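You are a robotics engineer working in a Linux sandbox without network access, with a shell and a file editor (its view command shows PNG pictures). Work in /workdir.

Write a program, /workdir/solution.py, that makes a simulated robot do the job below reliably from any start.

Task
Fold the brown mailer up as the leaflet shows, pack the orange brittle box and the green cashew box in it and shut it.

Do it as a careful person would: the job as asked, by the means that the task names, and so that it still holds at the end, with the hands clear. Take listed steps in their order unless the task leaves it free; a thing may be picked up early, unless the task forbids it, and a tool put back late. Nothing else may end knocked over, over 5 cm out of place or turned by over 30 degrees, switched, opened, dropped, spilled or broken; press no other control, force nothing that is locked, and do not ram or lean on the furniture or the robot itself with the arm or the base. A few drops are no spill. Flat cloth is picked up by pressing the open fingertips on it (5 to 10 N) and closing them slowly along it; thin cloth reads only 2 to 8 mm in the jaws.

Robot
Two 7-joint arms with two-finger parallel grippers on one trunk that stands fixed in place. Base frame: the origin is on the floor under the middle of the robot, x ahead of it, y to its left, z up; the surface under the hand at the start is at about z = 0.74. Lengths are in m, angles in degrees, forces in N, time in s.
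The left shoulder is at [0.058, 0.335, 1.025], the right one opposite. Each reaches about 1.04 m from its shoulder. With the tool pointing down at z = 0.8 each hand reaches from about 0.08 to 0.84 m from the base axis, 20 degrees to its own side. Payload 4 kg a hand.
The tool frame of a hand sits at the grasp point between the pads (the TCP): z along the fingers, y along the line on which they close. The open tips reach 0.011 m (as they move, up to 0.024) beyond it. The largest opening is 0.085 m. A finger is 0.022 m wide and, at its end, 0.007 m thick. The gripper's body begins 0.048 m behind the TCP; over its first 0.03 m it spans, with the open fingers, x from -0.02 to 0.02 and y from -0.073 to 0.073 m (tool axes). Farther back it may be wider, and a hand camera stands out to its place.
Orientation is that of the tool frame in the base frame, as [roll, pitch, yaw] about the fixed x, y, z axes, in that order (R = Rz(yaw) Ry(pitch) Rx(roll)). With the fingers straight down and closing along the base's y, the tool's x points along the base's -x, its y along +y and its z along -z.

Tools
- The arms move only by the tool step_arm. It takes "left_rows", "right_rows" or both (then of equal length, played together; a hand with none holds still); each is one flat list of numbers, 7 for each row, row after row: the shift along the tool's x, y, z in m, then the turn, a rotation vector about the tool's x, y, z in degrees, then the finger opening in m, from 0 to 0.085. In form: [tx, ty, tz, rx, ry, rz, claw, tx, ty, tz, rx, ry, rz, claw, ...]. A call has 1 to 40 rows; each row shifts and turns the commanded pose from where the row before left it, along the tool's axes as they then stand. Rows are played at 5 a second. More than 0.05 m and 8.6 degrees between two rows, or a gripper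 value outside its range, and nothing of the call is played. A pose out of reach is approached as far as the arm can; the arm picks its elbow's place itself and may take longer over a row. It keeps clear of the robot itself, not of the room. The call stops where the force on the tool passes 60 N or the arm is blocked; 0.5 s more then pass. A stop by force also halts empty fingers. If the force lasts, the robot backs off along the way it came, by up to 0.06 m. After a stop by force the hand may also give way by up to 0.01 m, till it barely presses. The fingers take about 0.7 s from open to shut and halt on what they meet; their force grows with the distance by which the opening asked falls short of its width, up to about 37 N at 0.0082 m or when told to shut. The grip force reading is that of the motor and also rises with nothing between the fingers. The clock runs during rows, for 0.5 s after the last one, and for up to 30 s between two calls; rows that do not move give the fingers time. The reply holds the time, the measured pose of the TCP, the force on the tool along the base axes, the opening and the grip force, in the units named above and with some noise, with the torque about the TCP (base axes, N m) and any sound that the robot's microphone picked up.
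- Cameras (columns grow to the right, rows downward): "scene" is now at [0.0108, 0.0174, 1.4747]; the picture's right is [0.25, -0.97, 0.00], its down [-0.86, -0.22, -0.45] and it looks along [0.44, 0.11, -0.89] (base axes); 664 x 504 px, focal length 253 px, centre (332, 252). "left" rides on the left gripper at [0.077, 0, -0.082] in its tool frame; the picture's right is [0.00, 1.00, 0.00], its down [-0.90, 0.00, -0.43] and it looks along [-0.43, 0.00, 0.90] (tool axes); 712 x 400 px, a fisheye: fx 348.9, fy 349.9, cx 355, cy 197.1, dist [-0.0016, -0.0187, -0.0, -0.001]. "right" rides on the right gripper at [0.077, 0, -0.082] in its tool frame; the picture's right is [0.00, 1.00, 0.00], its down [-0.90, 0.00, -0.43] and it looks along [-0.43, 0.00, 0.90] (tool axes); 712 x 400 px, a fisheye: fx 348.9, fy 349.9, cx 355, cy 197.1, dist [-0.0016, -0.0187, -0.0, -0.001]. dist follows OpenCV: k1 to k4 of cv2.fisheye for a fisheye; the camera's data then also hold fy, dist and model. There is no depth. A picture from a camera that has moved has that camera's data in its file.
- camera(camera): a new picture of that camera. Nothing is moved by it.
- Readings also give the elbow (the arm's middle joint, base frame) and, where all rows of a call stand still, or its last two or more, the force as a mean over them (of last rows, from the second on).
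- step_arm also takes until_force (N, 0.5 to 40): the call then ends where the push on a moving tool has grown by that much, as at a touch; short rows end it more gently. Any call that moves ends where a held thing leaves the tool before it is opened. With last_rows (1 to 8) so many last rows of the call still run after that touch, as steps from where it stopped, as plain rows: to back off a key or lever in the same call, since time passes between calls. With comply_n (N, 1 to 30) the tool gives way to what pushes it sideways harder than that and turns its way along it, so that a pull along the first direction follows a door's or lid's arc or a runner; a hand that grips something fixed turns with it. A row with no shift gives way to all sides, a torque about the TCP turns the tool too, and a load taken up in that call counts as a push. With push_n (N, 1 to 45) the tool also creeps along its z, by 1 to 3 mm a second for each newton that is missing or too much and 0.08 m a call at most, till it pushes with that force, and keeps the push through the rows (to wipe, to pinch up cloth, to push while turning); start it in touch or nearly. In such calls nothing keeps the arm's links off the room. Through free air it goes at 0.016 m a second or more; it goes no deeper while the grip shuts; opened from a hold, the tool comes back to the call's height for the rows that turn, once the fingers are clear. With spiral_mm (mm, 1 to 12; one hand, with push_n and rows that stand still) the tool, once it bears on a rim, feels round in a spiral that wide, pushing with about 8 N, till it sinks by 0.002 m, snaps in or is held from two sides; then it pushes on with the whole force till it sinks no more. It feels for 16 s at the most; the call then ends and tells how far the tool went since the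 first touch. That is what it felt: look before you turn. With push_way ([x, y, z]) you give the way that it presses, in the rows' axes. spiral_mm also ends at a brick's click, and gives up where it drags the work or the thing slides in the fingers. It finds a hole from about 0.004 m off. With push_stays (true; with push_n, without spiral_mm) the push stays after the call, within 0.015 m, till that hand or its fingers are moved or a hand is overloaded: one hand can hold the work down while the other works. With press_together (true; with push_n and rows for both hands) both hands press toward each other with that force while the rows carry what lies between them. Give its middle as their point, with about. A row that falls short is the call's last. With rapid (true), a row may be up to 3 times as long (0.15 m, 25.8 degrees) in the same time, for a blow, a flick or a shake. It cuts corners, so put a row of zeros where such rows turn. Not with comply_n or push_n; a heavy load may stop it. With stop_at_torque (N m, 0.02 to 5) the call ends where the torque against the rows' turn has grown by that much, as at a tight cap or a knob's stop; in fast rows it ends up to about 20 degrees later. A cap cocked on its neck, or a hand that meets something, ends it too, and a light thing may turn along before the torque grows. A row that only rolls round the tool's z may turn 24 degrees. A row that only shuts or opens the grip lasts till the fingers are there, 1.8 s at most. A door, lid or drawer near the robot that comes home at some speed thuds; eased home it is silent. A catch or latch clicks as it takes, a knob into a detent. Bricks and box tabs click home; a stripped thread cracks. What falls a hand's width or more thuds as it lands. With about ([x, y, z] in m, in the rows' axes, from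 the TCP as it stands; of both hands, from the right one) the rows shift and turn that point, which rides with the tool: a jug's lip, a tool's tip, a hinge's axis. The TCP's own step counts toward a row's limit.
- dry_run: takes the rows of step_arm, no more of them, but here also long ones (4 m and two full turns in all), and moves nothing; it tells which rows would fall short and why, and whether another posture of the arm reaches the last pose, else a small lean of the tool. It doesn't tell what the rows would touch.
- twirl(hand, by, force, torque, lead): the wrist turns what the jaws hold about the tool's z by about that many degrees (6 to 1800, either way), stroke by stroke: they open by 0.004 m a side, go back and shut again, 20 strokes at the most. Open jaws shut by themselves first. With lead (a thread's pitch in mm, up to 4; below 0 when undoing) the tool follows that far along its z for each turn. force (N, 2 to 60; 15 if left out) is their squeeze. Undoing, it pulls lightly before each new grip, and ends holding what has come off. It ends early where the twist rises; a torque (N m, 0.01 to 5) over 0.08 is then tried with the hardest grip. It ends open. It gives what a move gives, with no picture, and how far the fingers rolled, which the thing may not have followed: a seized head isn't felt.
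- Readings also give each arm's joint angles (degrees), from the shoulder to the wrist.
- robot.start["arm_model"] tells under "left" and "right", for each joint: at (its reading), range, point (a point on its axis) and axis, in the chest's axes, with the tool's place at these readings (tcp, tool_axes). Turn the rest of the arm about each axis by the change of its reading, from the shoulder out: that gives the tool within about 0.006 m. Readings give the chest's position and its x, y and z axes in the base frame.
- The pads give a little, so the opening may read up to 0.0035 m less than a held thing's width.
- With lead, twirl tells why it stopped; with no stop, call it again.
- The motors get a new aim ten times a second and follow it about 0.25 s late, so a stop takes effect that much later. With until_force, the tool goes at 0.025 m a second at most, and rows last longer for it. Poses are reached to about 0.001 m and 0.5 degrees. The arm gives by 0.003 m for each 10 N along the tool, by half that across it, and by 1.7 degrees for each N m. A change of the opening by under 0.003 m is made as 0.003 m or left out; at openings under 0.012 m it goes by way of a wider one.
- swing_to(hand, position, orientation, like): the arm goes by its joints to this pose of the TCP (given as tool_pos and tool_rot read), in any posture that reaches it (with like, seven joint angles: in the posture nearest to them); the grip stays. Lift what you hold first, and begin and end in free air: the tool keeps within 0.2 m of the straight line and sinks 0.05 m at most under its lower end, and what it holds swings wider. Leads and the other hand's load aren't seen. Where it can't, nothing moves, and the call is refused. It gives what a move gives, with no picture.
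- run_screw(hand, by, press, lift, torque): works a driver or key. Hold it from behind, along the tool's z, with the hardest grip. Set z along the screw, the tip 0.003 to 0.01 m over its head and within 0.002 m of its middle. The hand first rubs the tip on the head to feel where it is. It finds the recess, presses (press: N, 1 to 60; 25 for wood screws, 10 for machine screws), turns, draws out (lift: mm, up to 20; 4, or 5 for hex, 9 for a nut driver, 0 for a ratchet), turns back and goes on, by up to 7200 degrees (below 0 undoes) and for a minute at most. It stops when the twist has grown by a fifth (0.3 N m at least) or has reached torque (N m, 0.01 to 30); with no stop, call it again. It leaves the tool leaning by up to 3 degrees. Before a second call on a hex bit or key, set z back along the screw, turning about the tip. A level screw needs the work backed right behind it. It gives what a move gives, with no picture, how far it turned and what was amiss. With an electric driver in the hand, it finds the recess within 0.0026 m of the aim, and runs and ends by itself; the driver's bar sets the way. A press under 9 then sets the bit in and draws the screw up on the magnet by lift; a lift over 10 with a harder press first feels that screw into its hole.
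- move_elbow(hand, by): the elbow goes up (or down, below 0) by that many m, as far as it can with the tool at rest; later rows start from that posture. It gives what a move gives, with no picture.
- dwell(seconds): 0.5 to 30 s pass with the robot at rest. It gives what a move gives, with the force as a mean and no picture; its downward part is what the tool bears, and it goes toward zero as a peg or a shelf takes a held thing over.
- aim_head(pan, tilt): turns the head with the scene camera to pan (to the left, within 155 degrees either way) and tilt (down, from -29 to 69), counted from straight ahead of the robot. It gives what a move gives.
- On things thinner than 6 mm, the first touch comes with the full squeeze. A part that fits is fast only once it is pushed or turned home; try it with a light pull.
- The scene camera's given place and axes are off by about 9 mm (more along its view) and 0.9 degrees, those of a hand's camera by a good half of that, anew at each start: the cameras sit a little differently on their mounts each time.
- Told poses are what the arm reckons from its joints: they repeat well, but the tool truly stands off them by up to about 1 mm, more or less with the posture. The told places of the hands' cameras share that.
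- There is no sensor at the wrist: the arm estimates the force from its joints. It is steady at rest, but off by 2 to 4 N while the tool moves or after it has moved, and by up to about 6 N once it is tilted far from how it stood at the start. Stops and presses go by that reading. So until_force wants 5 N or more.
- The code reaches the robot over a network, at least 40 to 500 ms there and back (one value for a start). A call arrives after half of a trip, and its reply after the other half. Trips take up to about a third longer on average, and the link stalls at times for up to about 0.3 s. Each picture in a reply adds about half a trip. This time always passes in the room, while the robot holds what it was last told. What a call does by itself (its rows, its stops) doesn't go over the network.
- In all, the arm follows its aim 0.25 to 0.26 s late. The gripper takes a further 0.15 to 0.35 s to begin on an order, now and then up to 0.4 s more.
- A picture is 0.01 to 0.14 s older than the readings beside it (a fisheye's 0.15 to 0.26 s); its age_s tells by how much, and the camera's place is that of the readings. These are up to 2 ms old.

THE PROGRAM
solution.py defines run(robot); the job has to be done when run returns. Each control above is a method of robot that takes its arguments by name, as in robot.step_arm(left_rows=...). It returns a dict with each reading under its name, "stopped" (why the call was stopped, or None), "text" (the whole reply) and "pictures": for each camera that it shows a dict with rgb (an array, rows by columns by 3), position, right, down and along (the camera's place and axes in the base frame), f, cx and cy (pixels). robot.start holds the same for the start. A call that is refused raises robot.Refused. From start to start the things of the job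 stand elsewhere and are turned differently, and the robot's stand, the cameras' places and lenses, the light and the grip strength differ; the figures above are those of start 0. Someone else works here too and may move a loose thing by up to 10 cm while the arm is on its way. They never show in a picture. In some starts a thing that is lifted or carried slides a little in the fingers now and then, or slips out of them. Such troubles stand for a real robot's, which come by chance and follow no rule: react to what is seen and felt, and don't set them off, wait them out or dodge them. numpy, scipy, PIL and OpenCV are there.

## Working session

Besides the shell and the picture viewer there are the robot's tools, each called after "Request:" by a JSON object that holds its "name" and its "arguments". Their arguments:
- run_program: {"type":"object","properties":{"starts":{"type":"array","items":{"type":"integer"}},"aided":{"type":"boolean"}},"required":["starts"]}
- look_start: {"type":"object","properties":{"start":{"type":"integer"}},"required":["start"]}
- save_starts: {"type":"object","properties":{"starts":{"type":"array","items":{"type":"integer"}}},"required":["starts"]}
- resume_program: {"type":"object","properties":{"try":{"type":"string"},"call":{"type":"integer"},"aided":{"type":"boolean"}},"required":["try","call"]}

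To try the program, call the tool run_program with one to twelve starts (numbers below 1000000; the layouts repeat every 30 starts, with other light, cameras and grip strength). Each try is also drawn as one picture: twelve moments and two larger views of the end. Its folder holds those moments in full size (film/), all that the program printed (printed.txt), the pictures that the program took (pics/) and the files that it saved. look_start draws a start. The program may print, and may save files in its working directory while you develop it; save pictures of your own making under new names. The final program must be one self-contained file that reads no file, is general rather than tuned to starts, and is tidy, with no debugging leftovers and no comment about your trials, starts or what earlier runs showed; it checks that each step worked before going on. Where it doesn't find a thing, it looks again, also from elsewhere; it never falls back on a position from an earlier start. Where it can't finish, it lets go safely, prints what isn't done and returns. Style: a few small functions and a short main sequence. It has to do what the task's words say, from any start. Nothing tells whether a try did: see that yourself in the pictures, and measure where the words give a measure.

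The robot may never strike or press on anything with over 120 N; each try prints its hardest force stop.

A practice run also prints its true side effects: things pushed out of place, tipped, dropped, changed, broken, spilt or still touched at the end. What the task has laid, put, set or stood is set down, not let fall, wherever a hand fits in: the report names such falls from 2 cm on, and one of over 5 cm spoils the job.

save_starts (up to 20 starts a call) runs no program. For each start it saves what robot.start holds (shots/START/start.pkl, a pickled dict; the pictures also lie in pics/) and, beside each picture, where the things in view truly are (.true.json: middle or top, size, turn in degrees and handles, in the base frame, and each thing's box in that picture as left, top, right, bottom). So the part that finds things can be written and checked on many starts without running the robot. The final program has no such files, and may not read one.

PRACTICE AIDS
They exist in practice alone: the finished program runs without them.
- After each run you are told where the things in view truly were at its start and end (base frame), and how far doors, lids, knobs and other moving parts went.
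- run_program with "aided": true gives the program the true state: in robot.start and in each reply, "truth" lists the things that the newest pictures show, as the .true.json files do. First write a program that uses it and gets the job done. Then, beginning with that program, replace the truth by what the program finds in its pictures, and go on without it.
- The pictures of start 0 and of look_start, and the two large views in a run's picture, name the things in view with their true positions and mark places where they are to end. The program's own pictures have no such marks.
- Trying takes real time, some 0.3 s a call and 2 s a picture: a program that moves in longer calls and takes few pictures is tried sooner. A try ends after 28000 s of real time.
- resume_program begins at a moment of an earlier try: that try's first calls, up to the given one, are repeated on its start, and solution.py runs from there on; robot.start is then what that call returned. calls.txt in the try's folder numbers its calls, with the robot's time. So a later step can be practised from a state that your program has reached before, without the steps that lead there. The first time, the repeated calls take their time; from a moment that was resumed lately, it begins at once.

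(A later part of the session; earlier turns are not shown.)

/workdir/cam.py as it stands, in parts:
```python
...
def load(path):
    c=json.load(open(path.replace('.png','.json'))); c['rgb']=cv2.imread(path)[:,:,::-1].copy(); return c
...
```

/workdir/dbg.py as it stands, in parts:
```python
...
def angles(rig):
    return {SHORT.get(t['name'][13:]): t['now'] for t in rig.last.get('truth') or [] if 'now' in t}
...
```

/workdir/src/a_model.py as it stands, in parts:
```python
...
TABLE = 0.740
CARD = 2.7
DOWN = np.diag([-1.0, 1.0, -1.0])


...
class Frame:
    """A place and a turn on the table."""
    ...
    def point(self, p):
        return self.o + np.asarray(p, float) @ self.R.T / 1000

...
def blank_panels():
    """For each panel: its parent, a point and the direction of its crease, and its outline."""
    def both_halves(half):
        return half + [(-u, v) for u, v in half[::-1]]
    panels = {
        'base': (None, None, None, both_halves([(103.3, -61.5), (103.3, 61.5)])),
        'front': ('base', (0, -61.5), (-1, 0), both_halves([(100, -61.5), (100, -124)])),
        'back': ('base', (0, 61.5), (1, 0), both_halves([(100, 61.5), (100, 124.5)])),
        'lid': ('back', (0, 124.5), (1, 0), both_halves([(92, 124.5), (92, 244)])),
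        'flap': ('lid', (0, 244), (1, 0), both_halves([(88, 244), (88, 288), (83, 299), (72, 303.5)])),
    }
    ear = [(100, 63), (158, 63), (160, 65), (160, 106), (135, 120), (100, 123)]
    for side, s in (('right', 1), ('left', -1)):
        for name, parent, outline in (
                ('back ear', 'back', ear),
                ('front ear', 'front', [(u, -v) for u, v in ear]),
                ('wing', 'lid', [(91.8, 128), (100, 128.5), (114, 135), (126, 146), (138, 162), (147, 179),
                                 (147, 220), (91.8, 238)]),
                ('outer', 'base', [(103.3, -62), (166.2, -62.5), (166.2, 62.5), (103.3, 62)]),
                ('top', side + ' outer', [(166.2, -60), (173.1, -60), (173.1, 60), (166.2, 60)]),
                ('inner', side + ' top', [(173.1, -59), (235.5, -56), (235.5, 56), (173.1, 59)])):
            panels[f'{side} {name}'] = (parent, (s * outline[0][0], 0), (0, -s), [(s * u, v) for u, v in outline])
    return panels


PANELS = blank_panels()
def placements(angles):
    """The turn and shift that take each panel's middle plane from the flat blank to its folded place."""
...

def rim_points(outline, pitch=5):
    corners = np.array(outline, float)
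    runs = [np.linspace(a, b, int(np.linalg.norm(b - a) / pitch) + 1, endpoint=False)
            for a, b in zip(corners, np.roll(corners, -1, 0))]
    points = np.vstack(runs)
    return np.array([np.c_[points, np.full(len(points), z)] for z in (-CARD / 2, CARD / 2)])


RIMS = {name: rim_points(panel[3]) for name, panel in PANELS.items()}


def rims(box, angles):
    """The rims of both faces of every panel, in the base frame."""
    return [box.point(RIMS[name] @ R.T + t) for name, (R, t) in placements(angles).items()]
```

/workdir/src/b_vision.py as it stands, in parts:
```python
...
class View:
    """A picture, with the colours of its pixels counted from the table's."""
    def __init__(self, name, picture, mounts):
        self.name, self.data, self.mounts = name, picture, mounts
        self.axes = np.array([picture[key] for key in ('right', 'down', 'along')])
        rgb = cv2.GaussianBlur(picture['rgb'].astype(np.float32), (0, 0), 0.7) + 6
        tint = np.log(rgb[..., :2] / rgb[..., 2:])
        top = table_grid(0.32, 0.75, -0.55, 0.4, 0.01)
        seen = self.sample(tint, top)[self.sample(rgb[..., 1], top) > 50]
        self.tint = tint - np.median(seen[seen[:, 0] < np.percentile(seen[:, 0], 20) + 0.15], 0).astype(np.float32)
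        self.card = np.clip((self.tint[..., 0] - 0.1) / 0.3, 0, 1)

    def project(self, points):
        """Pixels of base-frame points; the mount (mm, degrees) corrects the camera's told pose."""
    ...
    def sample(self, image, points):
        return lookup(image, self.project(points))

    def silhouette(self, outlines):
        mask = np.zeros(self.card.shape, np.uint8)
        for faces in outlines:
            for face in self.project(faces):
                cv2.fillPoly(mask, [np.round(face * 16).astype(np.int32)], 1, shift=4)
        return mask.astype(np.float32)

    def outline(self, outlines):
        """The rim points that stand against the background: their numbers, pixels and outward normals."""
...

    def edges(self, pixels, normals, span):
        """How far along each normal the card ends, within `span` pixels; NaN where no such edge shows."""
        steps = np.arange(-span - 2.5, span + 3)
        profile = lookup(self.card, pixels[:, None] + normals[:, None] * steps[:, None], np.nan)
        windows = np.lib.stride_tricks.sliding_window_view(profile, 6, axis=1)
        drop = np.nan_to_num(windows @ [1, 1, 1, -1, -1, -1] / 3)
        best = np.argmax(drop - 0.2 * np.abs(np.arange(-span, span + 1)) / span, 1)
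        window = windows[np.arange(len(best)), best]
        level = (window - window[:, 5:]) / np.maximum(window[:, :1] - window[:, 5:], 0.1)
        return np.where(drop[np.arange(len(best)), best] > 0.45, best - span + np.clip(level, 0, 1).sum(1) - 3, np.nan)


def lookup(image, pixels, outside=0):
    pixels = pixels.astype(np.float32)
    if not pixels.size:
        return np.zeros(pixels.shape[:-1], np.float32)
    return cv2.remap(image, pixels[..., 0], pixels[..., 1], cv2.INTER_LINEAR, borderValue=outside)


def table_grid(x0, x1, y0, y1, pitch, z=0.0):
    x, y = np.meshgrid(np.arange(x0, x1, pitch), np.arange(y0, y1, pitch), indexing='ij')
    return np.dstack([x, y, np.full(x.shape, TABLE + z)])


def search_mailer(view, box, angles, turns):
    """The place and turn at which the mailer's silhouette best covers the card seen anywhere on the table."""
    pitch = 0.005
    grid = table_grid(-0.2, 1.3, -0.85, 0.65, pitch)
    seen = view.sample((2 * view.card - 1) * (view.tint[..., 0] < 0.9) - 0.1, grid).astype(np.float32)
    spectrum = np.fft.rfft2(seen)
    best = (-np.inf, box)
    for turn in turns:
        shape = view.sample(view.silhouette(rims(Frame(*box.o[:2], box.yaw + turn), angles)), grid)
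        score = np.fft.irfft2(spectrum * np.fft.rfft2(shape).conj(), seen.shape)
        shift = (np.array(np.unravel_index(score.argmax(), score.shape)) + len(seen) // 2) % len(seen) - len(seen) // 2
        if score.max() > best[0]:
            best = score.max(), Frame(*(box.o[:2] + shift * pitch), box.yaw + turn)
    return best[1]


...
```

```bash
cd /workdir && python3 - <<'E'
s=open('src/a_model.py').read()
s=s.replace("""    ear = [(100, 63), (158, 63), (160, 65), (160, 106), (135, 120), (100, 123)]
""","""    ear = [(100, 64.5), (156, 64.5), (160, 68), (160, 106), (135, 120), (100, 123)]
    inner = [(173.1, 59), (236, 56), (236, 43), (239.5, 41), (239.5, 23), (236, 21)]
""")
s=s.replace("[(173.1, -59), (235.5, -56), (235.5, 56), (173.1, 59)]","inner + [(u, -v) for u, v in inner[::-1]]")
s=s.replace('''def rim_points(outline, pitch=5):
    corners = np.array(outline, float)
    runs = [np.linspace(a, b, int(np.linalg.norm(b - a) / pitch) + 1, endpoint=False)
            for a, b in zip(corners, np.roll(corners, -1, 0))]
    points = np.vstack(runs)
    return np.array([np.c_[points, np.full(len(points), z)] for z in (-CARD / 2, CARD / 2)])


RIMS = {name: rim_points(panel[3]) for name, panel in PANELS.items()}


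def rims(box, angles):
    """The rims of both faces of every panel, in the base frame."""
    return [box.point(RIMS[name] @ R.T + t) for name, (R, t) in placements(angles).items()]
''','''def rim_points(outline, low, high, pitch):
    """Points along an outline, once at each of two heights."""
    corners = np.array(outline, float)
    points = np.vstack([np.linspace(a, b, int(np.linalg.norm(b - a) / pitch) + 1, endpoint=False)
                        for a, b in zip(corners, np.roll(corners, -1, 0))])
    return np.array([np.c_[points, np.full(len(points), z)] for z in (low, high)])


RIMS = {name: rim_points(panel[3], -CARD / 2, CARD / 2, 5) for name, panel in PANELS.items()}


def mailer_shape(frame, angles):
    """The rims of both faces of every panel, in the base frame."""
    return [frame.point(RIMS[name] @ R.T + t) for name, (R, t) in placements(angles).items()]


def carton_shape(colour, floor=0.0):
    """Like mailer_shape, for the small box of that colour lying at the height `floor`."""
    length, width, height = CARTONS[colour]
    corners = np.array([(1, -1), (1, 1), (-1, 1), (-1, -1)]) * [length / 2, width / 2]
    rims = rim_points(corners, floor, floor + height, 3)
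    return lambda frame, angles: [frame.point(rims)]
''')
s=s.replace("CARD = 2.7\n","CARD = 2.7\nCARTONS = {'orange': (95, 45, 18), 'green': (80, 50, 20)}\n")
open('src/a_model.py','w').write(s)

s=open('src/b_vision.py').read()
s=s.replace('''        self.tint = tint - np.median(seen[seen[:, 0] < np.percentile(seen[:, 0], 20) + 0.15], 0).astype(np.float32)
        self.card = np.clip((self.tint[..., 0] - 0.1) / 0.3, 0, 1)
''','''        table = np.median(seen[seen[:, 0] < np.percentile(seen[:, 0], 20) + 0.15], 0)
        red, green = (tint - table.astype(np.float32)).transpose(2, 0, 1)
        self.size = red.shape
        self.colours = {'brown': np.clip((red - 0.1) / 0.3, 0, 1) * (red < 1.0),
                        'orange': np.clip((red - green - 0.33) / 0.14, 0, 1),
                        'green': np.clip((green - red - 0.06) / 0.14, 0, 1)}
''')
s=s.replace("np.zeros(self.card.shape, np.uint8)","np.zeros(self.size, np.uint8)")
s=s.replace('''    def edges(self, pixels, normals, span):
        """How far along each normal the card ends,''','''    def edges(self, colour, pixels, normals, span):
        """How far along each normal the colour ends,''').replace("lookup(self.card, pixels[:, None]","lookup(self.colours[colour], pixels[:, None]")
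s=s[:s.index('def search_mailer')]+'''def search(view, colour, shape, frame, angles, turns):
    """The place and turn at which the shape's silhouette best covers its colour, anywhere on the table."""
    pitch = 0.005
    grid = table_grid(-0.2, 1.3, -0.85, 0.65, pitch)
    seen = view.sample(2 * view.colours[colour] - 1, grid)
    spectrum, half = np.fft.rfft2(seen), np.array(seen.shape) // 2
    best = (-np.inf, frame)
    for turn in turns:
        cover = view.sample(view.silhouette(shape(Frame(*frame.o[:2], frame.yaw + turn), angles)), grid)
        score = np.fft.fftshift(np.fft.irfft2(spectrum * np.fft.rfft2(cover).conj(), seen.shape))
        shift = np.unravel_index(score.argmax(), score.shape) - half
        if score.max() > best[0]:
            best = score.max(), Frame(*(frame.o[:2] + shift * pitch), frame.yaw + turn)
    return best[1]


def fit(views, colour, shape, frame, angles, calibrate=False):
    """Fit the place, the turn and the fold angles to the colour's edges, and on request the cameras' mounts.

    Gives the share of the outline that was found, the frame and the angles.
    """
    cameras = sorted({view.name for view in views}) if calibrate else []
    prior = np.r_[frame.o[:2] * 1000, frame.yaw, list(angles.values()), np.zeros(6 * len(cameras))]
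    spread = np.r_[100, 100, 30, np.full(len(angles), 2.0), np.tile([3, 3, 3, 0.4, 0.4, 0.4], len(cameras))]

    def unpack(x):
        views[0].mounts.update(zip(cameras, x[3 + len(angles):].reshape(-1, 6)))
        return Frame(x[0] / 1000, x[1] / 1000, x[2]), dict(zip(angles, x[3:]))

    def misfit(x, matches, scale):
        points = np.concatenate(shape(*unpack(x)), 1).reshape(-1, 3)
        gaps = np.concatenate([((view.project(points[number]) - target) * normals).sum(1)
                               for view, number, target, normals in matches])
        return np.r_[gaps / (1 + (gaps / scale) ** 2) ** 0.25, (x - prior) / spread]

    x = prior.copy()
    for span in (16, 12, 8, 5, 3, 3):
        outlines, matches, offsets = shape(*unpack(x)), [], []
        for view in views:
            number, pixels, normals = view.outline(outlines)
            offset = view.edges(colour, pixels, normals, span)
            found = ~np.isnan(offset)
            matches.append((view, number[found], (pixels + normals * offset[:, None])[found], normals[found]))
            offsets += list(offset)
        x = least_squares(misfit, x, args=(matches, span / 6), x_scale=spread, max_nfev=6).x
    return (np.abs(offsets) < 2).sum() / max(len(offsets), 30), *unpack(x)
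'''
open('src/b_vision.py','w').write(s)
E
cat > v2.py <<'E'
import sys,time,json,cam
exec(open('src/a_model.py').read()+open('src/b_vision.py').read())
def tframe(path,name='brown mailer'):
    T=json.load(open(path))['things']; m=[t for t in T if t['name']==name]; return Frame(*m[0]['centre'][:2],m[0]['yaw']) if m else None
def err(b,T,mod=360): return f'{(b.o[0]-T.o[0])*1000:5.1f} {(b.o[1]-T.o[1])*1000:5.1f} {(b.yaw-T.yaw+mod/2)%mod-mod/2:5.1f}' if T else 'none'
if __name__=='__main__':
  for i in range(30):
    M={k:np.zeros(6) for k in ('scene','left','right')}
    V=[View(n,cam.load(f'shots/{i}/pics/000_{n}.png'),M) for n in M]; p=f'shots/{i}/pics/000_scene.true.json'
    b=search(V[0],'brown',mailer_shape,Frame(0.45,-0.1,0),{},range(0,360,5))
    sh,b,a=fit(V,'brown',mailer_shape,b,{},True); s=f'{i:2d} {err(b,tframe(p))} {sh:.2f}'
    for c,n in (('orange','orange brittle box'),('green','green cashew box')):
        S=carton_shape(c); b=search(V[0],c,S,Frame(0.45,0.2,0),{},range(0,180,15)); sh,b,_=fit(V[:1],c,S,b,{}); sh2,b2,_=fit(V[1:2],c,S,b,{})
        s+=f' | {err(b,tframe(p,n),180)} {sh:.2f} / {err(b2,tframe(p,n),180)} {sh2:.2f}'
    print(s)
E
python3 v2.py
```

```text
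 0   5.1  -7.5   0.4 0.99 |   3.4  -4.0   1.1 1.00 /   3.5  -0.2   0.7 0.99 |   5.5  -3.3  -0.0 0.98 /   4.5  -3.0   0.1 0.92
 1   7.9  -4.7   0.2 0.99 |  10.1  -2.8  -0.6 1.00 /   9.3  -3.4   0.3 0.77 |   8.7  -1.9  -0.6 1.00 /   7.6  -1.5  -0.2 1.00
 2  -1.7  -5.7   0.2 0.93 |   0.3  -3.0  -0.4 1.00 /  -0.3  -2.5  -0.1 0.96 |   0.2  -2.5  -0.5 1.00 /   0.4  -3.3  -0.4 0.99
 3   4.4  -1.5   0.6 0.98 |   1.1   2.4   1.0 0.99 /  -0.0   2.0   0.7 0.98 |   4.2   2.6   0.1 1.00 /   2.5   2.9   1.2 1.00
 4  -1.2  -3.5  -0.3 0.92 |   2.0   0.8  -0.1 0.99 /  -1.0   0.2  -0.0 0.97 |   1.9  -0.7  -0.1 1.00 /  -0.0  -0.5   0.1 1.00
 5   6.0  -6.8   0.4 0.93 |   4.7  -7.2  -0.0 0.95 /   4.7  -7.2  -0.0 0.00 |   4.1  -6.3   0.7 1.00 /   4.5  -2.2   0.2 1.00
 6   3.9  -7.9  -0.1 0.98 |   3.4  -5.3  -0.2 0.99 /   2.7  -5.0   0.0 0.77 |   3.7  -6.1   0.1 1.00 /   2.7  -5.0  -0.3 1.00
 7   1.0  -6.6   0.6 0.94 |   2.5  -5.6   1.1 1.00 /   3.4  -3.8   0.0 0.96 |   0.5  -4.5  -0.4 1.00 /   2.1  -1.8  -0.5 1.00
 8   0.2  -6.0   0.4 0.97 |   0.5  -3.2  -0.1 0.99 /  -0.1  -0.7  -0.9 0.95 |  -0.0  -4.5   0.5 1.00 /   0.4  -2.1  -0.2 0.99
 9  -0.3   0.1   0.2 0.94 |   0.7   5.1   0.4 0.99 /  -0.1   2.3  -0.3 0.98 |   1.1   6.7   2.2 1.00 /  -0.2   1.4  -0.3 1.00
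10  -1.3  -1.1  -0.1 0.92 |  -0.6   1.2  -1.2 1.00 /  -1.9   1.2   1.1 0.43 |  -0.2   0.6   0.7 1.00 /   0.2   4.2  -0.4 1.00
11  -4.2  -1.6  -0.1 0.98 |  -4.4   2.7   0.4 1.00 /  -5.0   1.3   0.9 0.82 |  -3.9   3.3   1.0 1.00 /  -4.4   2.1   0.6 1.00
12   4.9  -3.7  -0.1 0.93 |   6.0  -2.2   0.6 1.00 /   6.0  -2.2   0.6 0.00 |   5.2  -2.0   0.4 1.00 /   6.1  -0.3   0.7 0.82
13   2.6  -0.9  -0.1 0.99 |   2.6   0.6   0.1 1.00 /   2.7   4.1  -0.8 0.94 |   4.1  -0.1  -0.1 1.00 /   4.2   2.5  -0.5 1.00
14   5.6  -4.3   0.2 0.95 |   5.3  -4.5   1.3 0.97 /   5.4  -2.0  -0.4 0.55 |   4.3  -5.2   0.0 1.00 /   6.8   0.3  -0.2 1.00
15  -0.8  -8.2   0.1 0.95 |  -1.1  -4.6  -0.1 1.00 /  -0.2  -5.8   1.2 0.33 |   1.6  -4.5   0.4 1.00 /   0.9  -4.5   0.1 1.00
16  -2.4  -6.0   0.6 0.96 |  -4.1  -0.7  -0.1 1.00 /  -4.1  -0.7  -0.1 0.00 |  -3.1  -1.5   0.5 1.00 /  -3.1  -1.5   0.5 0.00
17   0.4  -4.0   0.4 0.93 |  -0.8  -2.6   0.5 1.00 /  -0.8  -2.6   0.5 0.00 |   1.2  -1.3  -0.6 1.00 /   0.4  -0.8   0.0 1.00
18   1.2  -1.6  -0.3 0.93 |   2.6   0.1   0.1 1.00 /   2.6   0.1   0.1 0.00 |   3.8  -0.8  -0.7 1.00 /   4.1  -1.8  -0.4 0.62
19   0.8  -3.6  -0.1 0.99 |  -0.8  -1.5   0.7 1.00 /  -0.8  -1.5   0.7 0.00 |   1.2   0.2  -0.0 1.00 /   0.8   1.1   0.0 1.00
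20   1.3  -6.3   0.1 0.96 |   3.5  -4.7  -0.4 0.99 /   2.6  -3.0  -0.4 0.98 |   1.6  -4.1  -0.4 1.00 /   1.4  -3.1  -0.2 1.00
21   1.0  -3.8  -0.5 0.93 |   0.7   0.5  -0.9 1.00 /   0.7   0.5  -0.9 0.00 |   1.8   0.4  -0.2 1.00 /   1.4   1.7   0.1 0.89
22   2.7  -5.0   0.3 0.98 |   0.3  -3.0  -0.7 1.00 /   0.3  -3.0  -0.7 0.00 |   3.7  -2.3  -0.7 1.00 /   3.6  -1.4  -0.5 1.00
23  11.9  -6.1   0.1 0.94 |  13.5  -6.2   0.8 0.99 /   7.4  -3.2   1.1 0.77 |  13.4  -5.5   0.6 0.92 /   7.6   1.9   1.6 1.00
24  -1.5  -3.3   0.1 0.96 |   2.2   1.5  -0.9 1.00 /   1.5   2.1  -0.8 0.97 |   1.7  -0.8   0.3 1.00 /   1.3  -0.3  -0.0 1.00
25   7.7  -4.4   0.1 0.95 |   5.4  -3.6   0.7 1.00 /   5.4  -3.6   0.7 0.00 |   6.9  -3.7  -0.6 0.84 /   6.5  -0.8  -0.4 1.00
26   6.9  -1.1  -0.3 0.94 |   5.9  -0.3   0.2 0.97 /   6.0   1.5   0.1 0.95 |   6.5   0.0  -0.1 1.00 /   6.5   0.0  -0.1 0.00
27   5.2   0.8   0.2 0.99 |   2.9   2.1   0.8 1.00 /  -2.1   8.3  -1.4 0.13 |   5.5   2.8  -0.3 1.00 /   4.6   4.0  -0.1 1.00
28  -0.3  -4.7   0.6 0.94 |  -1.4  -1.5  -0.1 0.99 /  -1.4  -1.5  -0.1 0.00 |  -0.6  -1.6   0.8 1.00 /  -1.4  -0.6   0.5 1.00
29  -7.4  -5.6  -0.9 0.90 |  -3.6  -0.7  -0.6 1.00 /  -4.1  -3.4  -0.6 0.54 |  -1.1  -1.1  -0.4 1.00 /  -3.4  -2.8   0.0 1.00
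```

```bash
cd /workdir && ls && cat src/a_model.py && cat src/b_vision.py
```

```text
c.py
c2.py
cam.py
chk.py
dbg.py
e1.py
e2.py
e3.py
e4.py
e5.py
e6.py
e7.py
e8.py
e9.py
flt
geo.py
kin.py
lg
lib.py
m.png
m2.png
mean.npy
mk.sh
pics
room.py
runs
shots
solution.py
src
start0
steps.py
steps_051.py
tab.py
v1.py
v2.py
v3.py
v4.py
"""Fold the mailer, pack the two small boxes in it and shut it.

Places on the mailer are (u, v, z) in mm: u to the right, v toward the lid, z up from the table.
"""
import re

import cv2
import numpy as np
from scipy.optimize import least_squares
from scipy.spatial.transform import Rotation as Rot

TABLE = 0.740
CARD = 2.7
CARTONS = {'orange': (95, 45, 18), 'green': (80, 50, 20)}
DOWN = np.diag([-1.0, 1.0, -1.0])


class Trouble(Exception):
    """A step did not work."""


# ---------------------------------------------------------------- geometry

def rot(axis, deg):
    return Rot.from_euler(axis, deg, degrees=True).as_matrix()


def cs(deg):
    return np.cos(np.radians(deg)), np.sin(np.radians(deg))


def reach(w):
    """How far the fingertips stand beyond the TCP at the opening w (both in m)."""
    return 0.011 + np.sqrt(0.0575 ** 2 - (w / 2 - 0.0057) ** 2) - 0.044


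def tool(cam, to=0, lean=0):
    """Fingers down with the camera toward the bearing `cam`; the wrist leans by `lean` toward the bearing `to`."""
    return rot('z', to) @ rot('y', lean) @ rot('z', cam - to + 180) @ DOWN


class Frame:
    """A place and a turn on the table."""

    def __init__(self, x, y, yaw):
        self.o, self.yaw, self.R = np.array([x, y, TABLE]), yaw, rot('z', yaw)

    def point(self, p):
        return self.o + np.asarray(p, float) @ self.R.T / 1000

    def pose(self, tip, R, w=0.0, side=0):
        """The tool's pose with its tip (side 0) or one pad's tip (side 1 or -1) at `tip`."""
        R = self.R @ R
        return self.point(tip) - R @ [0, side * w / 2, reach(w)], R, w


# ---------------------------------------------------------------- the mailer's blank

def blank_panels():
    """For each panel: its parent, a point and the direction of its crease, and its outline."""
    def both_halves(half):
        return half + [(-u, v) for u, v in half[::-1]]
    panels = {
        'base': (None, None, None, both_halves([(103.3, -61.5), (103.3, 61.5)])),
        'front': ('base', (0, -61.5), (-1, 0), both_halves([(100, -61.5), (100, -124)])),
        'back': ('base', (0, 61.5), (1, 0), both_halves([(100, 61.5), (100, 124.5)])),
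        'lid': ('back', (0, 124.5), (1, 0), both_halves([(92, 124.5), (92, 244)])),
        'flap': ('lid', (0, 244), (1, 0), both_halves([(88, 244), (88, 288), (83, 299), (72, 303.5)])),
    }
    ear = [(100, 64.5), (156, 64.5), (160, 68), (160, 106), (135, 120), (100, 123)]
    inner = [(173.1, 59), (236, 56), (236, 43), (239.5, 41), (239.5, 23), (236, 21)]
    for side, s in (('right', 1), ('left', -1)):
        for name, parent, outline in (
                ('back ear', 'back', ear),
                ('front ear', 'front', [(u, -v) for u, v in ear]),
                ('wing', 'lid', [(91.8, 128), (100, 128.5), (114, 135), (126, 146), (138, 162), (147, 179),
                                 (147, 220), (91.8, 238)]),
                ('outer', 'base', [(103.3, -62), (166.2, -62.5), (166.2, 62.5), (103.3, 62)]),
                ('top', side + ' outer', [(166.2, -60), (173.1, -60), (173.1, 60), (166.2, 60)]),
                ('inner', side + ' top', inner + [(u, -v) for u, v in inner[::-1]])):
            panels[f'{side} {name}'] = (parent, (s * outline[0][0], 0), (0, -s), [(s * u, v) for u, v in outline])
    return panels


PANELS = blank_panels()


def placements(angles):
    """The turn and shift that take each panel's middle plane from the flat blank to its folded place."""
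    placed = {'base': (np.eye(3), np.array([0, 0, CARD / 2]))}
    for name, (parent, point, axis, _) in PANELS.items():
        if parent:
            Q = cv2.Rodrigues(np.radians(angles.get(name, 0)) * np.array([*axis, 0.0]))[0]
            (R, t), point = placed[parent], np.array([*point, 0.0])
            placed[name] = R @ Q, R @ (point - Q @ point) + t
    return placed


def spot(panel, u, v, angles, face=-1):
    """Place and normal of the outside (face -1) or inside (face 1) of a panel at (u, v) of the flat blank."""
    R, t = placements(angles)[panel]
    return R @ [u, v, face * CARD / 2] + t, face * R[:, 2]


def rim_points(outline, low, high, pitch):
    """Points along an outline, once at each of two heights."""
    corners = np.array(outline, float)
    points = np.vstack([np.linspace(a, b, int(np.linalg.norm(b - a) / pitch) + 1, endpoint=False)
                        for a, b in zip(corners, np.roll(corners, -1, 0))])
    return np.array([np.c_[points, np.full(len(points), z)] for z in (low, high)])


RIMS = {name: rim_points(panel[3], -CARD / 2, CARD / 2, 5) for name, panel in PANELS.items()}


def mailer_shape(frame, angles):
    """The rims of both faces of every panel, in the base frame."""
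    return [frame.point(RIMS[name] @ R.T + t) for name, (R, t) in placements(angles).items()]


def carton_shape(colour, floor=0.0):
    """Like mailer_shape, for the small box of that colour lying at the height `floor`."""
    length, width, height = CARTONS[colour]
    corners = np.array([(1, -1), (1, 1), (-1, 1), (-1, -1)]) * [length / 2, width / 2]
    rims = rim_points(corners, floor, floor + height, 3)
    return lambda frame, angles: [frame.point(rims)]


# ---------------------------------------------------------------- vision

class View:
    """A picture, with the colours of its pixels counted from the table's."""

    def __init__(self, name, picture, mounts):
        self.name, self.data, self.mounts = name, picture, mounts
        self.axes = np.array([picture[key] for key in ('right', 'down', 'along')])
        rgb = cv2.GaussianBlur(picture['rgb'].astype(np.float32), (0, 0), 0.7) + 6
        tint = np.log(rgb[..., :2] / rgb[..., 2:])
        top = table_grid(0.32, 0.75, -0.55, 0.4, 0.01)
        seen = self.sample(tint, top)[self.sample(rgb[..., 1], top) > 50]
        table = np.median(seen[seen[:, 0] < np.percentile(seen[:, 0], 20) + 0.15], 0)
        red, green = (tint - table.astype(np.float32)).transpose(2, 0, 1)
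        self.size = red.shape
        self.colours = {'brown': np.clip((red - 0.1) / 0.3, 0, 1) * (red < 1.0),
                        'orange': np.clip((red - green - 0.33) / 0.14, 0, 1),
                        'green': np.clip((green - red - 0.06) / 0.14, 0, 1)}

    def project(self, points):
        """Pixels of base-frame points; the mount (mm, degrees) corrects the camera's told pose."""
        mount, c = self.mounts[self.name], self.data
        turn = cv2.Rodrigues(np.radians(mount[3:]))[0]
        p = (points - c['position']) @ (turn @ self.axes).T + mount[:3] / 1000
        r = np.hypot(p[..., 0], p[..., 1]) + 1e-9
        angle = np.arctan2(r, p[..., 2])
        if c.get('model') == 'fisheye':
            angle = np.minimum(angle, 1.4)
            radius = angle * np.polyval([*c['dist'][::-1], 1], angle ** 2)
        else:
            radius = np.tan(np.minimum(angle, 1.4))
        return p[..., :2] * (radius / r)[..., None] * [c['f'], c.get('fy', c['f'])] + [c['cx'], c['cy']]

    def sample(self, image, points):
        return lookup(image, self.project(points))

    def silhouette(self, outlines):
        mask = np.zeros(self.size, np.uint8)
        for faces in outlines:
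            for face in self.project(faces):
                cv2.fillPoly(mask, [np.round(face * 16).astype(np.int32)], 1, shift=4)
        return mask.astype(np.float32)

    def outline(self, outlines):
        """The rim points that stand against the background: their numbers, pixels and outward normals."""
        pixels = [self.project(faces) for faces in outlines]
        normals = []
        for faces in pixels:
            rim = faces.mean(0)
            along = np.roll(rim, -1, 0) - np.roll(rim, 1, 0)
            n = along[:, ::-1] * [1, -1] / (np.linalg.norm(along, axis=1, keepdims=True) + 1e-9)
            normals.append(n * np.sign((n * (rim - rim.mean(0))).sum()))
        pixels, normals = np.concatenate(pixels, 1), np.vstack(normals)
        face = ((pixels[1] - pixels[0]) * normals).sum(1) > 0
        number = np.arange(len(face)) + face * len(face)
        pixels = pixels.reshape(-1, 2)[number]
        free = lookup(1 - self.silhouette(outlines), pixels[:, None] + normals[:, None] * np.c_[[2, 3.5, 5]]).min(1) > 0.9
        return number[free], pixels[free], normals[free]

    def edges(self, colour, pixels, normals, span):
        """How far along each normal the colour ends, within `span` pixels; NaN where no such edge shows."""
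        steps = np.arange(-span - 2.5, span + 3)
        profile = lookup(self.colours[colour], pixels[:, None] + normals[:, None] * steps[:, None], np.nan)
        windows = np.lib.stride_tricks.sliding_window_view(profile, 6, axis=1)
        drop = np.nan_to_num(windows @ [1, 1, 1, -1, -1, -1] / 3)
        best = np.argmax(drop - 0.2 * np.abs(np.arange(-span, span + 1)) / span, 1)
        window = windows[np.arange(len(best)), best]
        level = (window - window[:, 5:]) / np.maximum(window[:, :1] - window[:, 5:], 0.1)
        return np.where(drop[np.arange(len(best)), best] > 0.45, best - span + np.clip(level, 0, 1).sum(1) - 3, np.nan)


def lookup(image, pixels, outside=0):
    pixels = pixels.astype(np.float32)
    if not pixels.size:
        return np.zeros(pixels.shape[:-1], np.float32)
    return cv2.remap(image, pixels[..., 0], pixels[..., 1], cv2.INTER_LINEAR, borderValue=outside)


def table_grid(x0, x1, y0, y1, pitch, z=0.0):
    x, y = np.meshgrid(np.arange(x0, x1, pitch), np.arange(y0, y1, pitch), indexing='ij')
    return np.dstack([x, y, np.full(x.shape, TABLE + z)])


def search(view, colour, shape, frame, angles, turns):
    """The place and turn at which the shape's silhouette best covers its colour, anywhere on the table."""
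    pitch = 0.005
    grid = table_grid(-0.2, 1.3, -0.85, 0.65, pitch)
    seen = view.sample(2 * view.colours[colour] - 1, grid)
    spectrum, half = np.fft.rfft2(seen), np.array(seen.shape) // 2
    best = (-np.inf, frame)
    for turn in turns:
        cover = view.sample(view.silhouette(shape(Frame(*frame.o[:2], frame.yaw + turn), angles)), grid)
        score = np.fft.fftshift(np.fft.irfft2(spectrum * np.fft.rfft2(cover).conj(), seen.shape))
        shift = np.unravel_index(score.argmax(), score.shape) - half
        if score.max() > best[0]:
            best = score.max(), Frame(*(frame.o[:2] + shift * pitch), frame.yaw + turn)
    return best[1]


def fit(views, colour, shape, frame, angles, calibrate=False):
    """Fit the place, the turn and the fold angles to the colour's edges, and on request the cameras' mounts.

    Gives the share of the outline that was found, the frame and the angles.
    """
    cameras = sorted({view.name for view in views}) if calibrate else []
    prior = np.r_[frame.o[:2] * 1000, frame.yaw, list(angles.values()), np.zeros(6 * len(cameras))]
    spread = np.r_[100, 100, 30, np.full(len(angles), 2.0), np.tile([3, 3, 3, 0.4, 0.4, 0.4], len(cameras))]

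    def unpack(x):
        views[0].mounts.update(zip(cameras, x[3 + len(angles):].reshape(-1, 6)))
        return Frame(x[0] / 1000, x[1] / 1000, x[2]), dict(zip(angles, x[3:]))

    def misfit(x, matches, scale):
        points = np.concatenate(shape(*unpack(x)), 1).reshape(-1, 3)
        gaps = np.concatenate([((view.project(points[number]) - target) * normals).sum(1)
                               for view, number, target, normals in matches])
        return np.r_[gaps / (1 + (gaps / scale) ** 2) ** 0.25, (x - prior) / spread]

    x = prior.copy()
    for span in (16, 12, 8, 5, 3, 3):
        outlines, matches, offsets = shape(*unpack(x)), [], []
        for view in views:
            number, pixels, normals = view.outline(outlines)
            offset = view.edges(colour, pixels, normals, span)
            found = ~np.isnan(offset)
            matches.append((view, number[found], (pixels + normals * offset[:, None])[found], normals[found]))
            offsets += list(offset)
        x = least_squares(misfit, x, args=(matches, span / 6), x_scale=spread, max_nfev=6).x
    return (np.abs(offsets) < 2).sum() / max(len(offsets), 30), *unpack(x)
```

```bash
cd /workdir && cat lib.py && cat dbg.py && cat mk.sh && cat lg
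```

```text
import re

import numpy as np
from scipy.spatial.transform import Rotation as Rot

TABLE = 0.740
DOWN = np.diag([-1.0, 1.0, -1.0])


def rot(axis, deg):
    return Rot.from_euler(axis, deg, degrees=True).as_matrix()


def reach(w):
    """How far the fingertips stand beyond the TCP at opening w."""
    return 0.011 + np.sqrt(0.0575 ** 2 - (w / 2 - 0.0057) ** 2) - 0.044


class Rig:
    def __init__(self, robot):
        self.robot = robot
        self.last = robot.start
        self.aim = {}
        self.clicks = 0
        for h in ('left', 'right'):
            self.sync(h)
            self.aim[h] = self.aim[h][:2] + (float(np.clip(self.last[h + '_width'], 0, 0.085)),)

    def measured(self, h):
        r = self.last
        return np.array(r[h + '_tool_pos']), rot('xyz', r[h + '_tool_rot'])

    def sync(self, h):
        self.aim[h] = self.measured(h) + (self.aim[h][2] if h in self.aim else 0,)

    def resume(self, h, poses):
        """After a stop, take up the commanded pose where the robot has left it."""
        why = self.last['stopped']
        row = re.search(r'row (\d+)', why)
        k = min(int(row.group(1)), len(poses) - 1) if row else len(poses) - 1
        (a, Ra, _), (b, Rb, w) = poses[k - 1], poses[k]
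        p, R = self.measured(h)
        if "row's line" in why:
            t = (p - a) @ (b - a) / max((b - a) @ (b - a), 1e-12)
            p, R = a + t * (b - a), Ra @ Rot.from_rotvec(np.clip(t, 0, 1) * Rot.from_matrix(Ra.T @ Rb).as_rotvec()).as_matrix()
        self.aim[h] = (p, R, w)

    def play(self, left=None, right=None, step=0.03, turn=8.0, again=3, **opts):
        paths = {h: p for h, p in (('left', left), ('right', right)) if p}
        count = max(len(p) for p in paths.values())
        poses = {h: [] for h in paths}
        at = {h: self.aim[h] for h in paths}
        for i in range(count):
            to = {h: p[min(i, len(p) - 1)] for h, p in paths.items()}
            rv = {h: Rot.from_matrix(at[h][1].T @ to[h][1]).as_rotvec() for h in paths}
            n = max(1, *(int(np.ceil(max(np.linalg.norm(to[h][0] - at[h][0]) / step,
                                         np.degrees(np.linalg.norm(rv[h])) / turn) - 1e-6)) for h in paths))
            for h in paths:
                for t in np.arange(1, n + 1) / n:
                    poses[h].append((at[h][0] + t * (to[h][0] - at[h][0]),
                                     at[h][1] @ Rot.from_rotvec(t * rv[h]).as_matrix(),
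                                     at[h][2] + t * (to[h][2] - at[h][2])))
            at = to
        for i in range(0, len(next(iter(poses.values()))), 40):
            rows = {}
            before = dict(self.aim)
            for h in paths:
                rows[h + '_rows'] = []
                for p, R, w in poses[h][i:i + 40]:
                    p0, R0, _ = self.aim[h]
                    rows[h + '_rows'] += [float(x) for x in (*R0.T @ (p - p0), *Rot.from_matrix(R0.T @ R).as_rotvec(degrees=True), np.clip(w, 0, 0.085))]
                    self.aim[h] = (p, R, w)
            self.last = self.robot.step_arm(**rows, **opts)
            self.clicks += self.last.get('heard', '').count('click')
            why = self.last['stopped']
            if why:
                for h in self.aim:
                    self.resume(h, [before[h]] + poses.get(h, [before[h]])[i if h in paths else 0:][:40])
                if 'left the tool' in why and again:
                    done = i + int(re.search(r'row (\d+)', why).group(1)) - 1
                    rest = {h: poses[h][done:] if h in paths else [before[h]] for h in self.aim}
                    note('   (again)')
                    return self.play(**rest, step=step, turn=turn, again=again - 1, **opts)
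                break
            for h in paths:
                if any(key.startswith(h + ' hand out of reach') for key in self.last):
                    self.sync(h)
        return self.last


class Frame:
    """The mailer's frame: u to the right, v toward the lid, z up from the table, in mm."""

    def __init__(self, x, y, yaw):
        self.o = np.array([x, y, TABLE])
        self.yaw = yaw
        self.R = rot('z', yaw)

    def point(self, p):
        return self.o + self.R @ (np.array(p, float) / 1000)

    def pose(self, tip, R, w=0.0, side=0):
        R = self.R @ R
        return self.point(tip) - R @ [0, side * w / 2, reach(w)], R, w

    def tip(self, p, R, w=0.0, side=0):
        return 1000 * self.R.T @ (p + R @ [0, side * w / 2, reach(w)] - self.o)


def tool(cam, lean_to=0, lean=0):
    """Fingers down with the camera toward bearing `cam`; the wrist leans by `lean` toward bearing `lean_to`."""
    return rot('z', lean_to) @ rot('y', lean) @ rot('z', cam - lean_to + 180) @ DOWN


def cs(deg):
    return np.cos(np.radians(deg)), np.sin(np.radians(deg))


def hinge(u, v, du, dv):
    return np.array([u, v, 1.35]), np.array([du, dv, 0.0])


WALL = {1: hinge(0, 61.5, 1, 0), -1: hinge(0, -61.5, -1, 0)}
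LID, FLAP = hinge(0, 124.5, 1, 0), hinge(0, 244, 1, 0)
EAR, WING = hinge(100, 0, 0, -1), hinge(91.8, 0, 0, -1)
OUTER, TOP, INNER = hinge(103.3, 0, 0, -1), hinge(166.2, 0, 0, -1), hinge(173.1, 0, 0, -1)


def folded(u, v, *turns):
    """Place and normal of the blank's underside at (u, v) after the (hinge, angle) turns, outermost first."""
    p, n = np.array([u, v, 0.0]), np.array([0, 0, -1.0])
    for (point, axis), angle in turns:
        R = Rot.from_rotvec(axis * angle, degrees=True)
        p, n = point + R.apply(p - point), R.apply(n)
    return p, n


class Hand:
    """One hand. Places and bearings are given as for the right hand; the left hand mirrors them."""

    def __init__(self, rig, name):
        self.rig, self.name = rig, name
        self.s = 1 if name == 'right' else -1

    def at(self, tip, cam=270, to=0, lean=0, w=0, side=0, spin=0):
        if self.s < 0:
            cam, to = 180 - cam, 180 - to
        return self.rig.box.pose([self.s * tip[0], tip[1], tip[2]], rot('x', spin) @ tool(cam, to, lean), w / 1000, self.s * side)

    def touch(self, spot, cam=270, to=0, lean=0, gap=0):
        """The pose in which the shut fingertips touch the card at `spot`, a place and a normal."""
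        p, n = spot
        return self.at(p + n * (gap + np.abs(n @ tool(cam, to, lean)) @ [11, 7, 0]), cam, to, lean)

    def move(self, *poses, **opts):
        return self.rig.play(**{self.name: list(poses)}, **opts)

    def bearing(self, R):
        """The camera's bearing, counted without a jump over the wrist's range of roll."""
        R = rot('z', 90) @ R
        x = Rot.align_vectors([[0, 0, -1]], [R[:, 2]])[0].apply(R[:, 0])
        return (np.degrees(np.arctan2(x[1], self.s * x[0])) + 45) % 360 - 45

    def route(self, goal, height):
        """Up to `height` (mm), across, and down to `goal`."""
        p, R, w = self.rig.aim[self.name]
        z = TABLE + height / 1000
        a, b = np.r_[p[:2], max(p[2], z)], np.r_[goal[0][:2], max(goal[0][2], z)]
        way = [(a, R, w)]
        c0, c1 = self.bearing(R), self.bearing(goal[1])
        if abs(c1 - c0) > 120:
            way += [(a + t * (b - a), tool(self.s * (c0 + t * (c1 - c0) - 90)), goal[2]) for t in (1 / 3, 2 / 3)]
        return way + [(b, goal[1], goal[2]), goal]

    def go(self, goal, height=150):
        return self.move(*self.route(goal, height), step=0.045, turn=8.5)

LOG = open('log.txt', 'w') if __import__('os').getcwd() != '/workdir' else None

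np.set_printoptions(suppress=True)
SHORT = {'front wall':'F','back wall':'B','lid':'LID','left front ear':'lfe','right front ear':'rfe','left back ear':'lbe','right back ear':'rbe','left outer wall':'lo','left wall top':'lt','left inner wall':'li','right outer wall':'ro','right wall top':'rt','right inner wall':'ri','left lid wing':'lw','right lid wing':'rw','tuck flap':'T'}
QLOG = None; SEEN = {}
def truth_frame(r):
    t = [t for t in r['truth'] if t['name'] == 'brown mailer'][0]
    return Frame(t['centre'][0], t['centre'][1], t['yaw'])
def say(rig, tag=''):
    box = rig.box
    r = rig.last
    s = f"[{tag}]"
    for h in ('left', 'right'):
        s += f" {h[0].upper()}" + ','.join(f'{x:.0f}' for x in box.tip(*rig.measured(h), r[h+'_width'])) + (f" w{r[h+'_width']*1000:.0f}" if r[h+'_width']>0.001 else '') + " f" + ','.join(f'{x:.0f}' for x in box.R.T @ r[h+'_force'])
    if r['stopped']: s += ' STOP ' + str(r['stopped'])[11:270]
    for k in r:
        if not k.startswith(('left_','right_','chest','head','stop','t','pictures')) and 'allow a turn' not in k and k not in ('taken','arm_model') and not k.startswith('hardest') or 'the ' in k and 'allow a turn' not in k: s += f' <{k}: {r[k]}>'
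    for h in ('left', 'right'):
        e = np.linalg.norm(rig.aim[h][0] - rig.measured(h)[0])
        if e > 0.025: s += f" !!{h} off {e*1000:.0f} q{r[h+'_joint angles']}"
    if r['left_elbow'][1] > 0.38: s += f" ELB{r['left_elbow'][1]:.2f}"
    if QLOG: s += ' q' + ','.join(f'{x:.0f}' for x in r[QLOG+'_joint angles']) + ' e' + ','.join(f'{x:.2f}' for x in r[QLOG+'_elbow'])
    extra = [l for l in r['text'].split('\n') if ':' not in l or l.split(':')[0] not in r]
    s += ' '.join(l[:200] for l in extra if l != 'taken' and not l.startswith('stopped') and 'leant' not in l) + ' |'
    for t in r.get('truth') or []:
        n = t['name'][13:]
        if t['name'] == 'brown mailer': s += " M" + ','.join(f'{x:.0f}' for x in 1000*box.R.T@(np.array(t['centre'])-box.o)) + f" y{t['yaw']-box.yaw:.0f}" + (f" tilt{t['tilt']}" if t['tilt'] else '')
    now = {SHORT.get(t['name'][13:], t['name'][13:]): t['now'] for t in r.get('truth') or [] if 'now' in t}
    for k in sorted(now):
        if abs(now[k] - SEEN.get(k, 0)) >= 1.5: s += f' {k}={now[k]:.0f}'; SEEN[k] = now[k]
    print(s, file=LOG, flush=True)
    if any('out of reach' in k for k in r) and tag != 'elbow': raise SystemExit
    if r['stopped'] and ('passed its limit' in r['stopped'] or 'blocked' in r['stopped']): raise SystemExit
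def snap(rig, *cams):
    for c in cams:
        r = rig.robot.camera(camera=c)
        note('  all:', ' '.join(f"{SHORT.get(t['name'][13:])}={t['now']:.0f}" for t in r.get('truth') or [] if 'now' in t))
def start_no():
    return int(__import__('os').getcwd().split('start')[-1])
def angles(rig):
    return {SHORT.get(t['name'][13:]): t['now'] for t in rig.last.get('truth') or [] if 'now' in t}
def note(*a):
    print(*a, file=LOG, flush=True)
FLAT = {'front wall':(0,-93.3),'back wall':(0,93),'lid':(0,184.3),'left outer wall':(-134.8,0),'right outer wall':(134.8,0),'left inner wall':(-204.3,0),'right inner wall':(204.3,0)}
def true_frame(r):
    """Pose of the mailer from the truth, with the yaw refined by the hinge pivots."""
    T = r['truth']; m = [t for t in T if t['name'] == 'brown mailer'][0]
    c = np.array(m['centre'][:2]); y0 = m['yaw']; a = []
    for t in T:
        n = t['name'][13:]
        if n in FLAT:
            d = np.array(t['centre'][:2]) - c; e = rot('z', y0)[:2, :2] @ FLAT[n]
            x = (e[0]*d[1]-e[1]*d[0]) / (np.linalg.norm(e)*np.linalg.norm(d))
            if abs(x) < 0.03 and np.linalg.norm(d) > 0.05: a.append((np.degrees(x), d @ d))
    a = np.array(a + [(0, 0.02)])
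    return Frame(*c, y0 + np.clip(np.average(a[:, 0], weights=a[:, 1]), -0.5, 0.5))
def locate(rig):
    if not any(t['name'] == 'brown mailer' for t in rig.last['truth']): note('no truth'); return rig.box
    rig.box = true_frame(rig.last)
    return rig.box
#!/bin/bash
cat lib.py dbg.py steps.py $1 > solution.py; python3 -c "import solution"
#!/bin/bash
cut -c1-${2:-260} $(ls -d /workdir/runs/* | tail -${1:-1} | head -1)/log.txt
```

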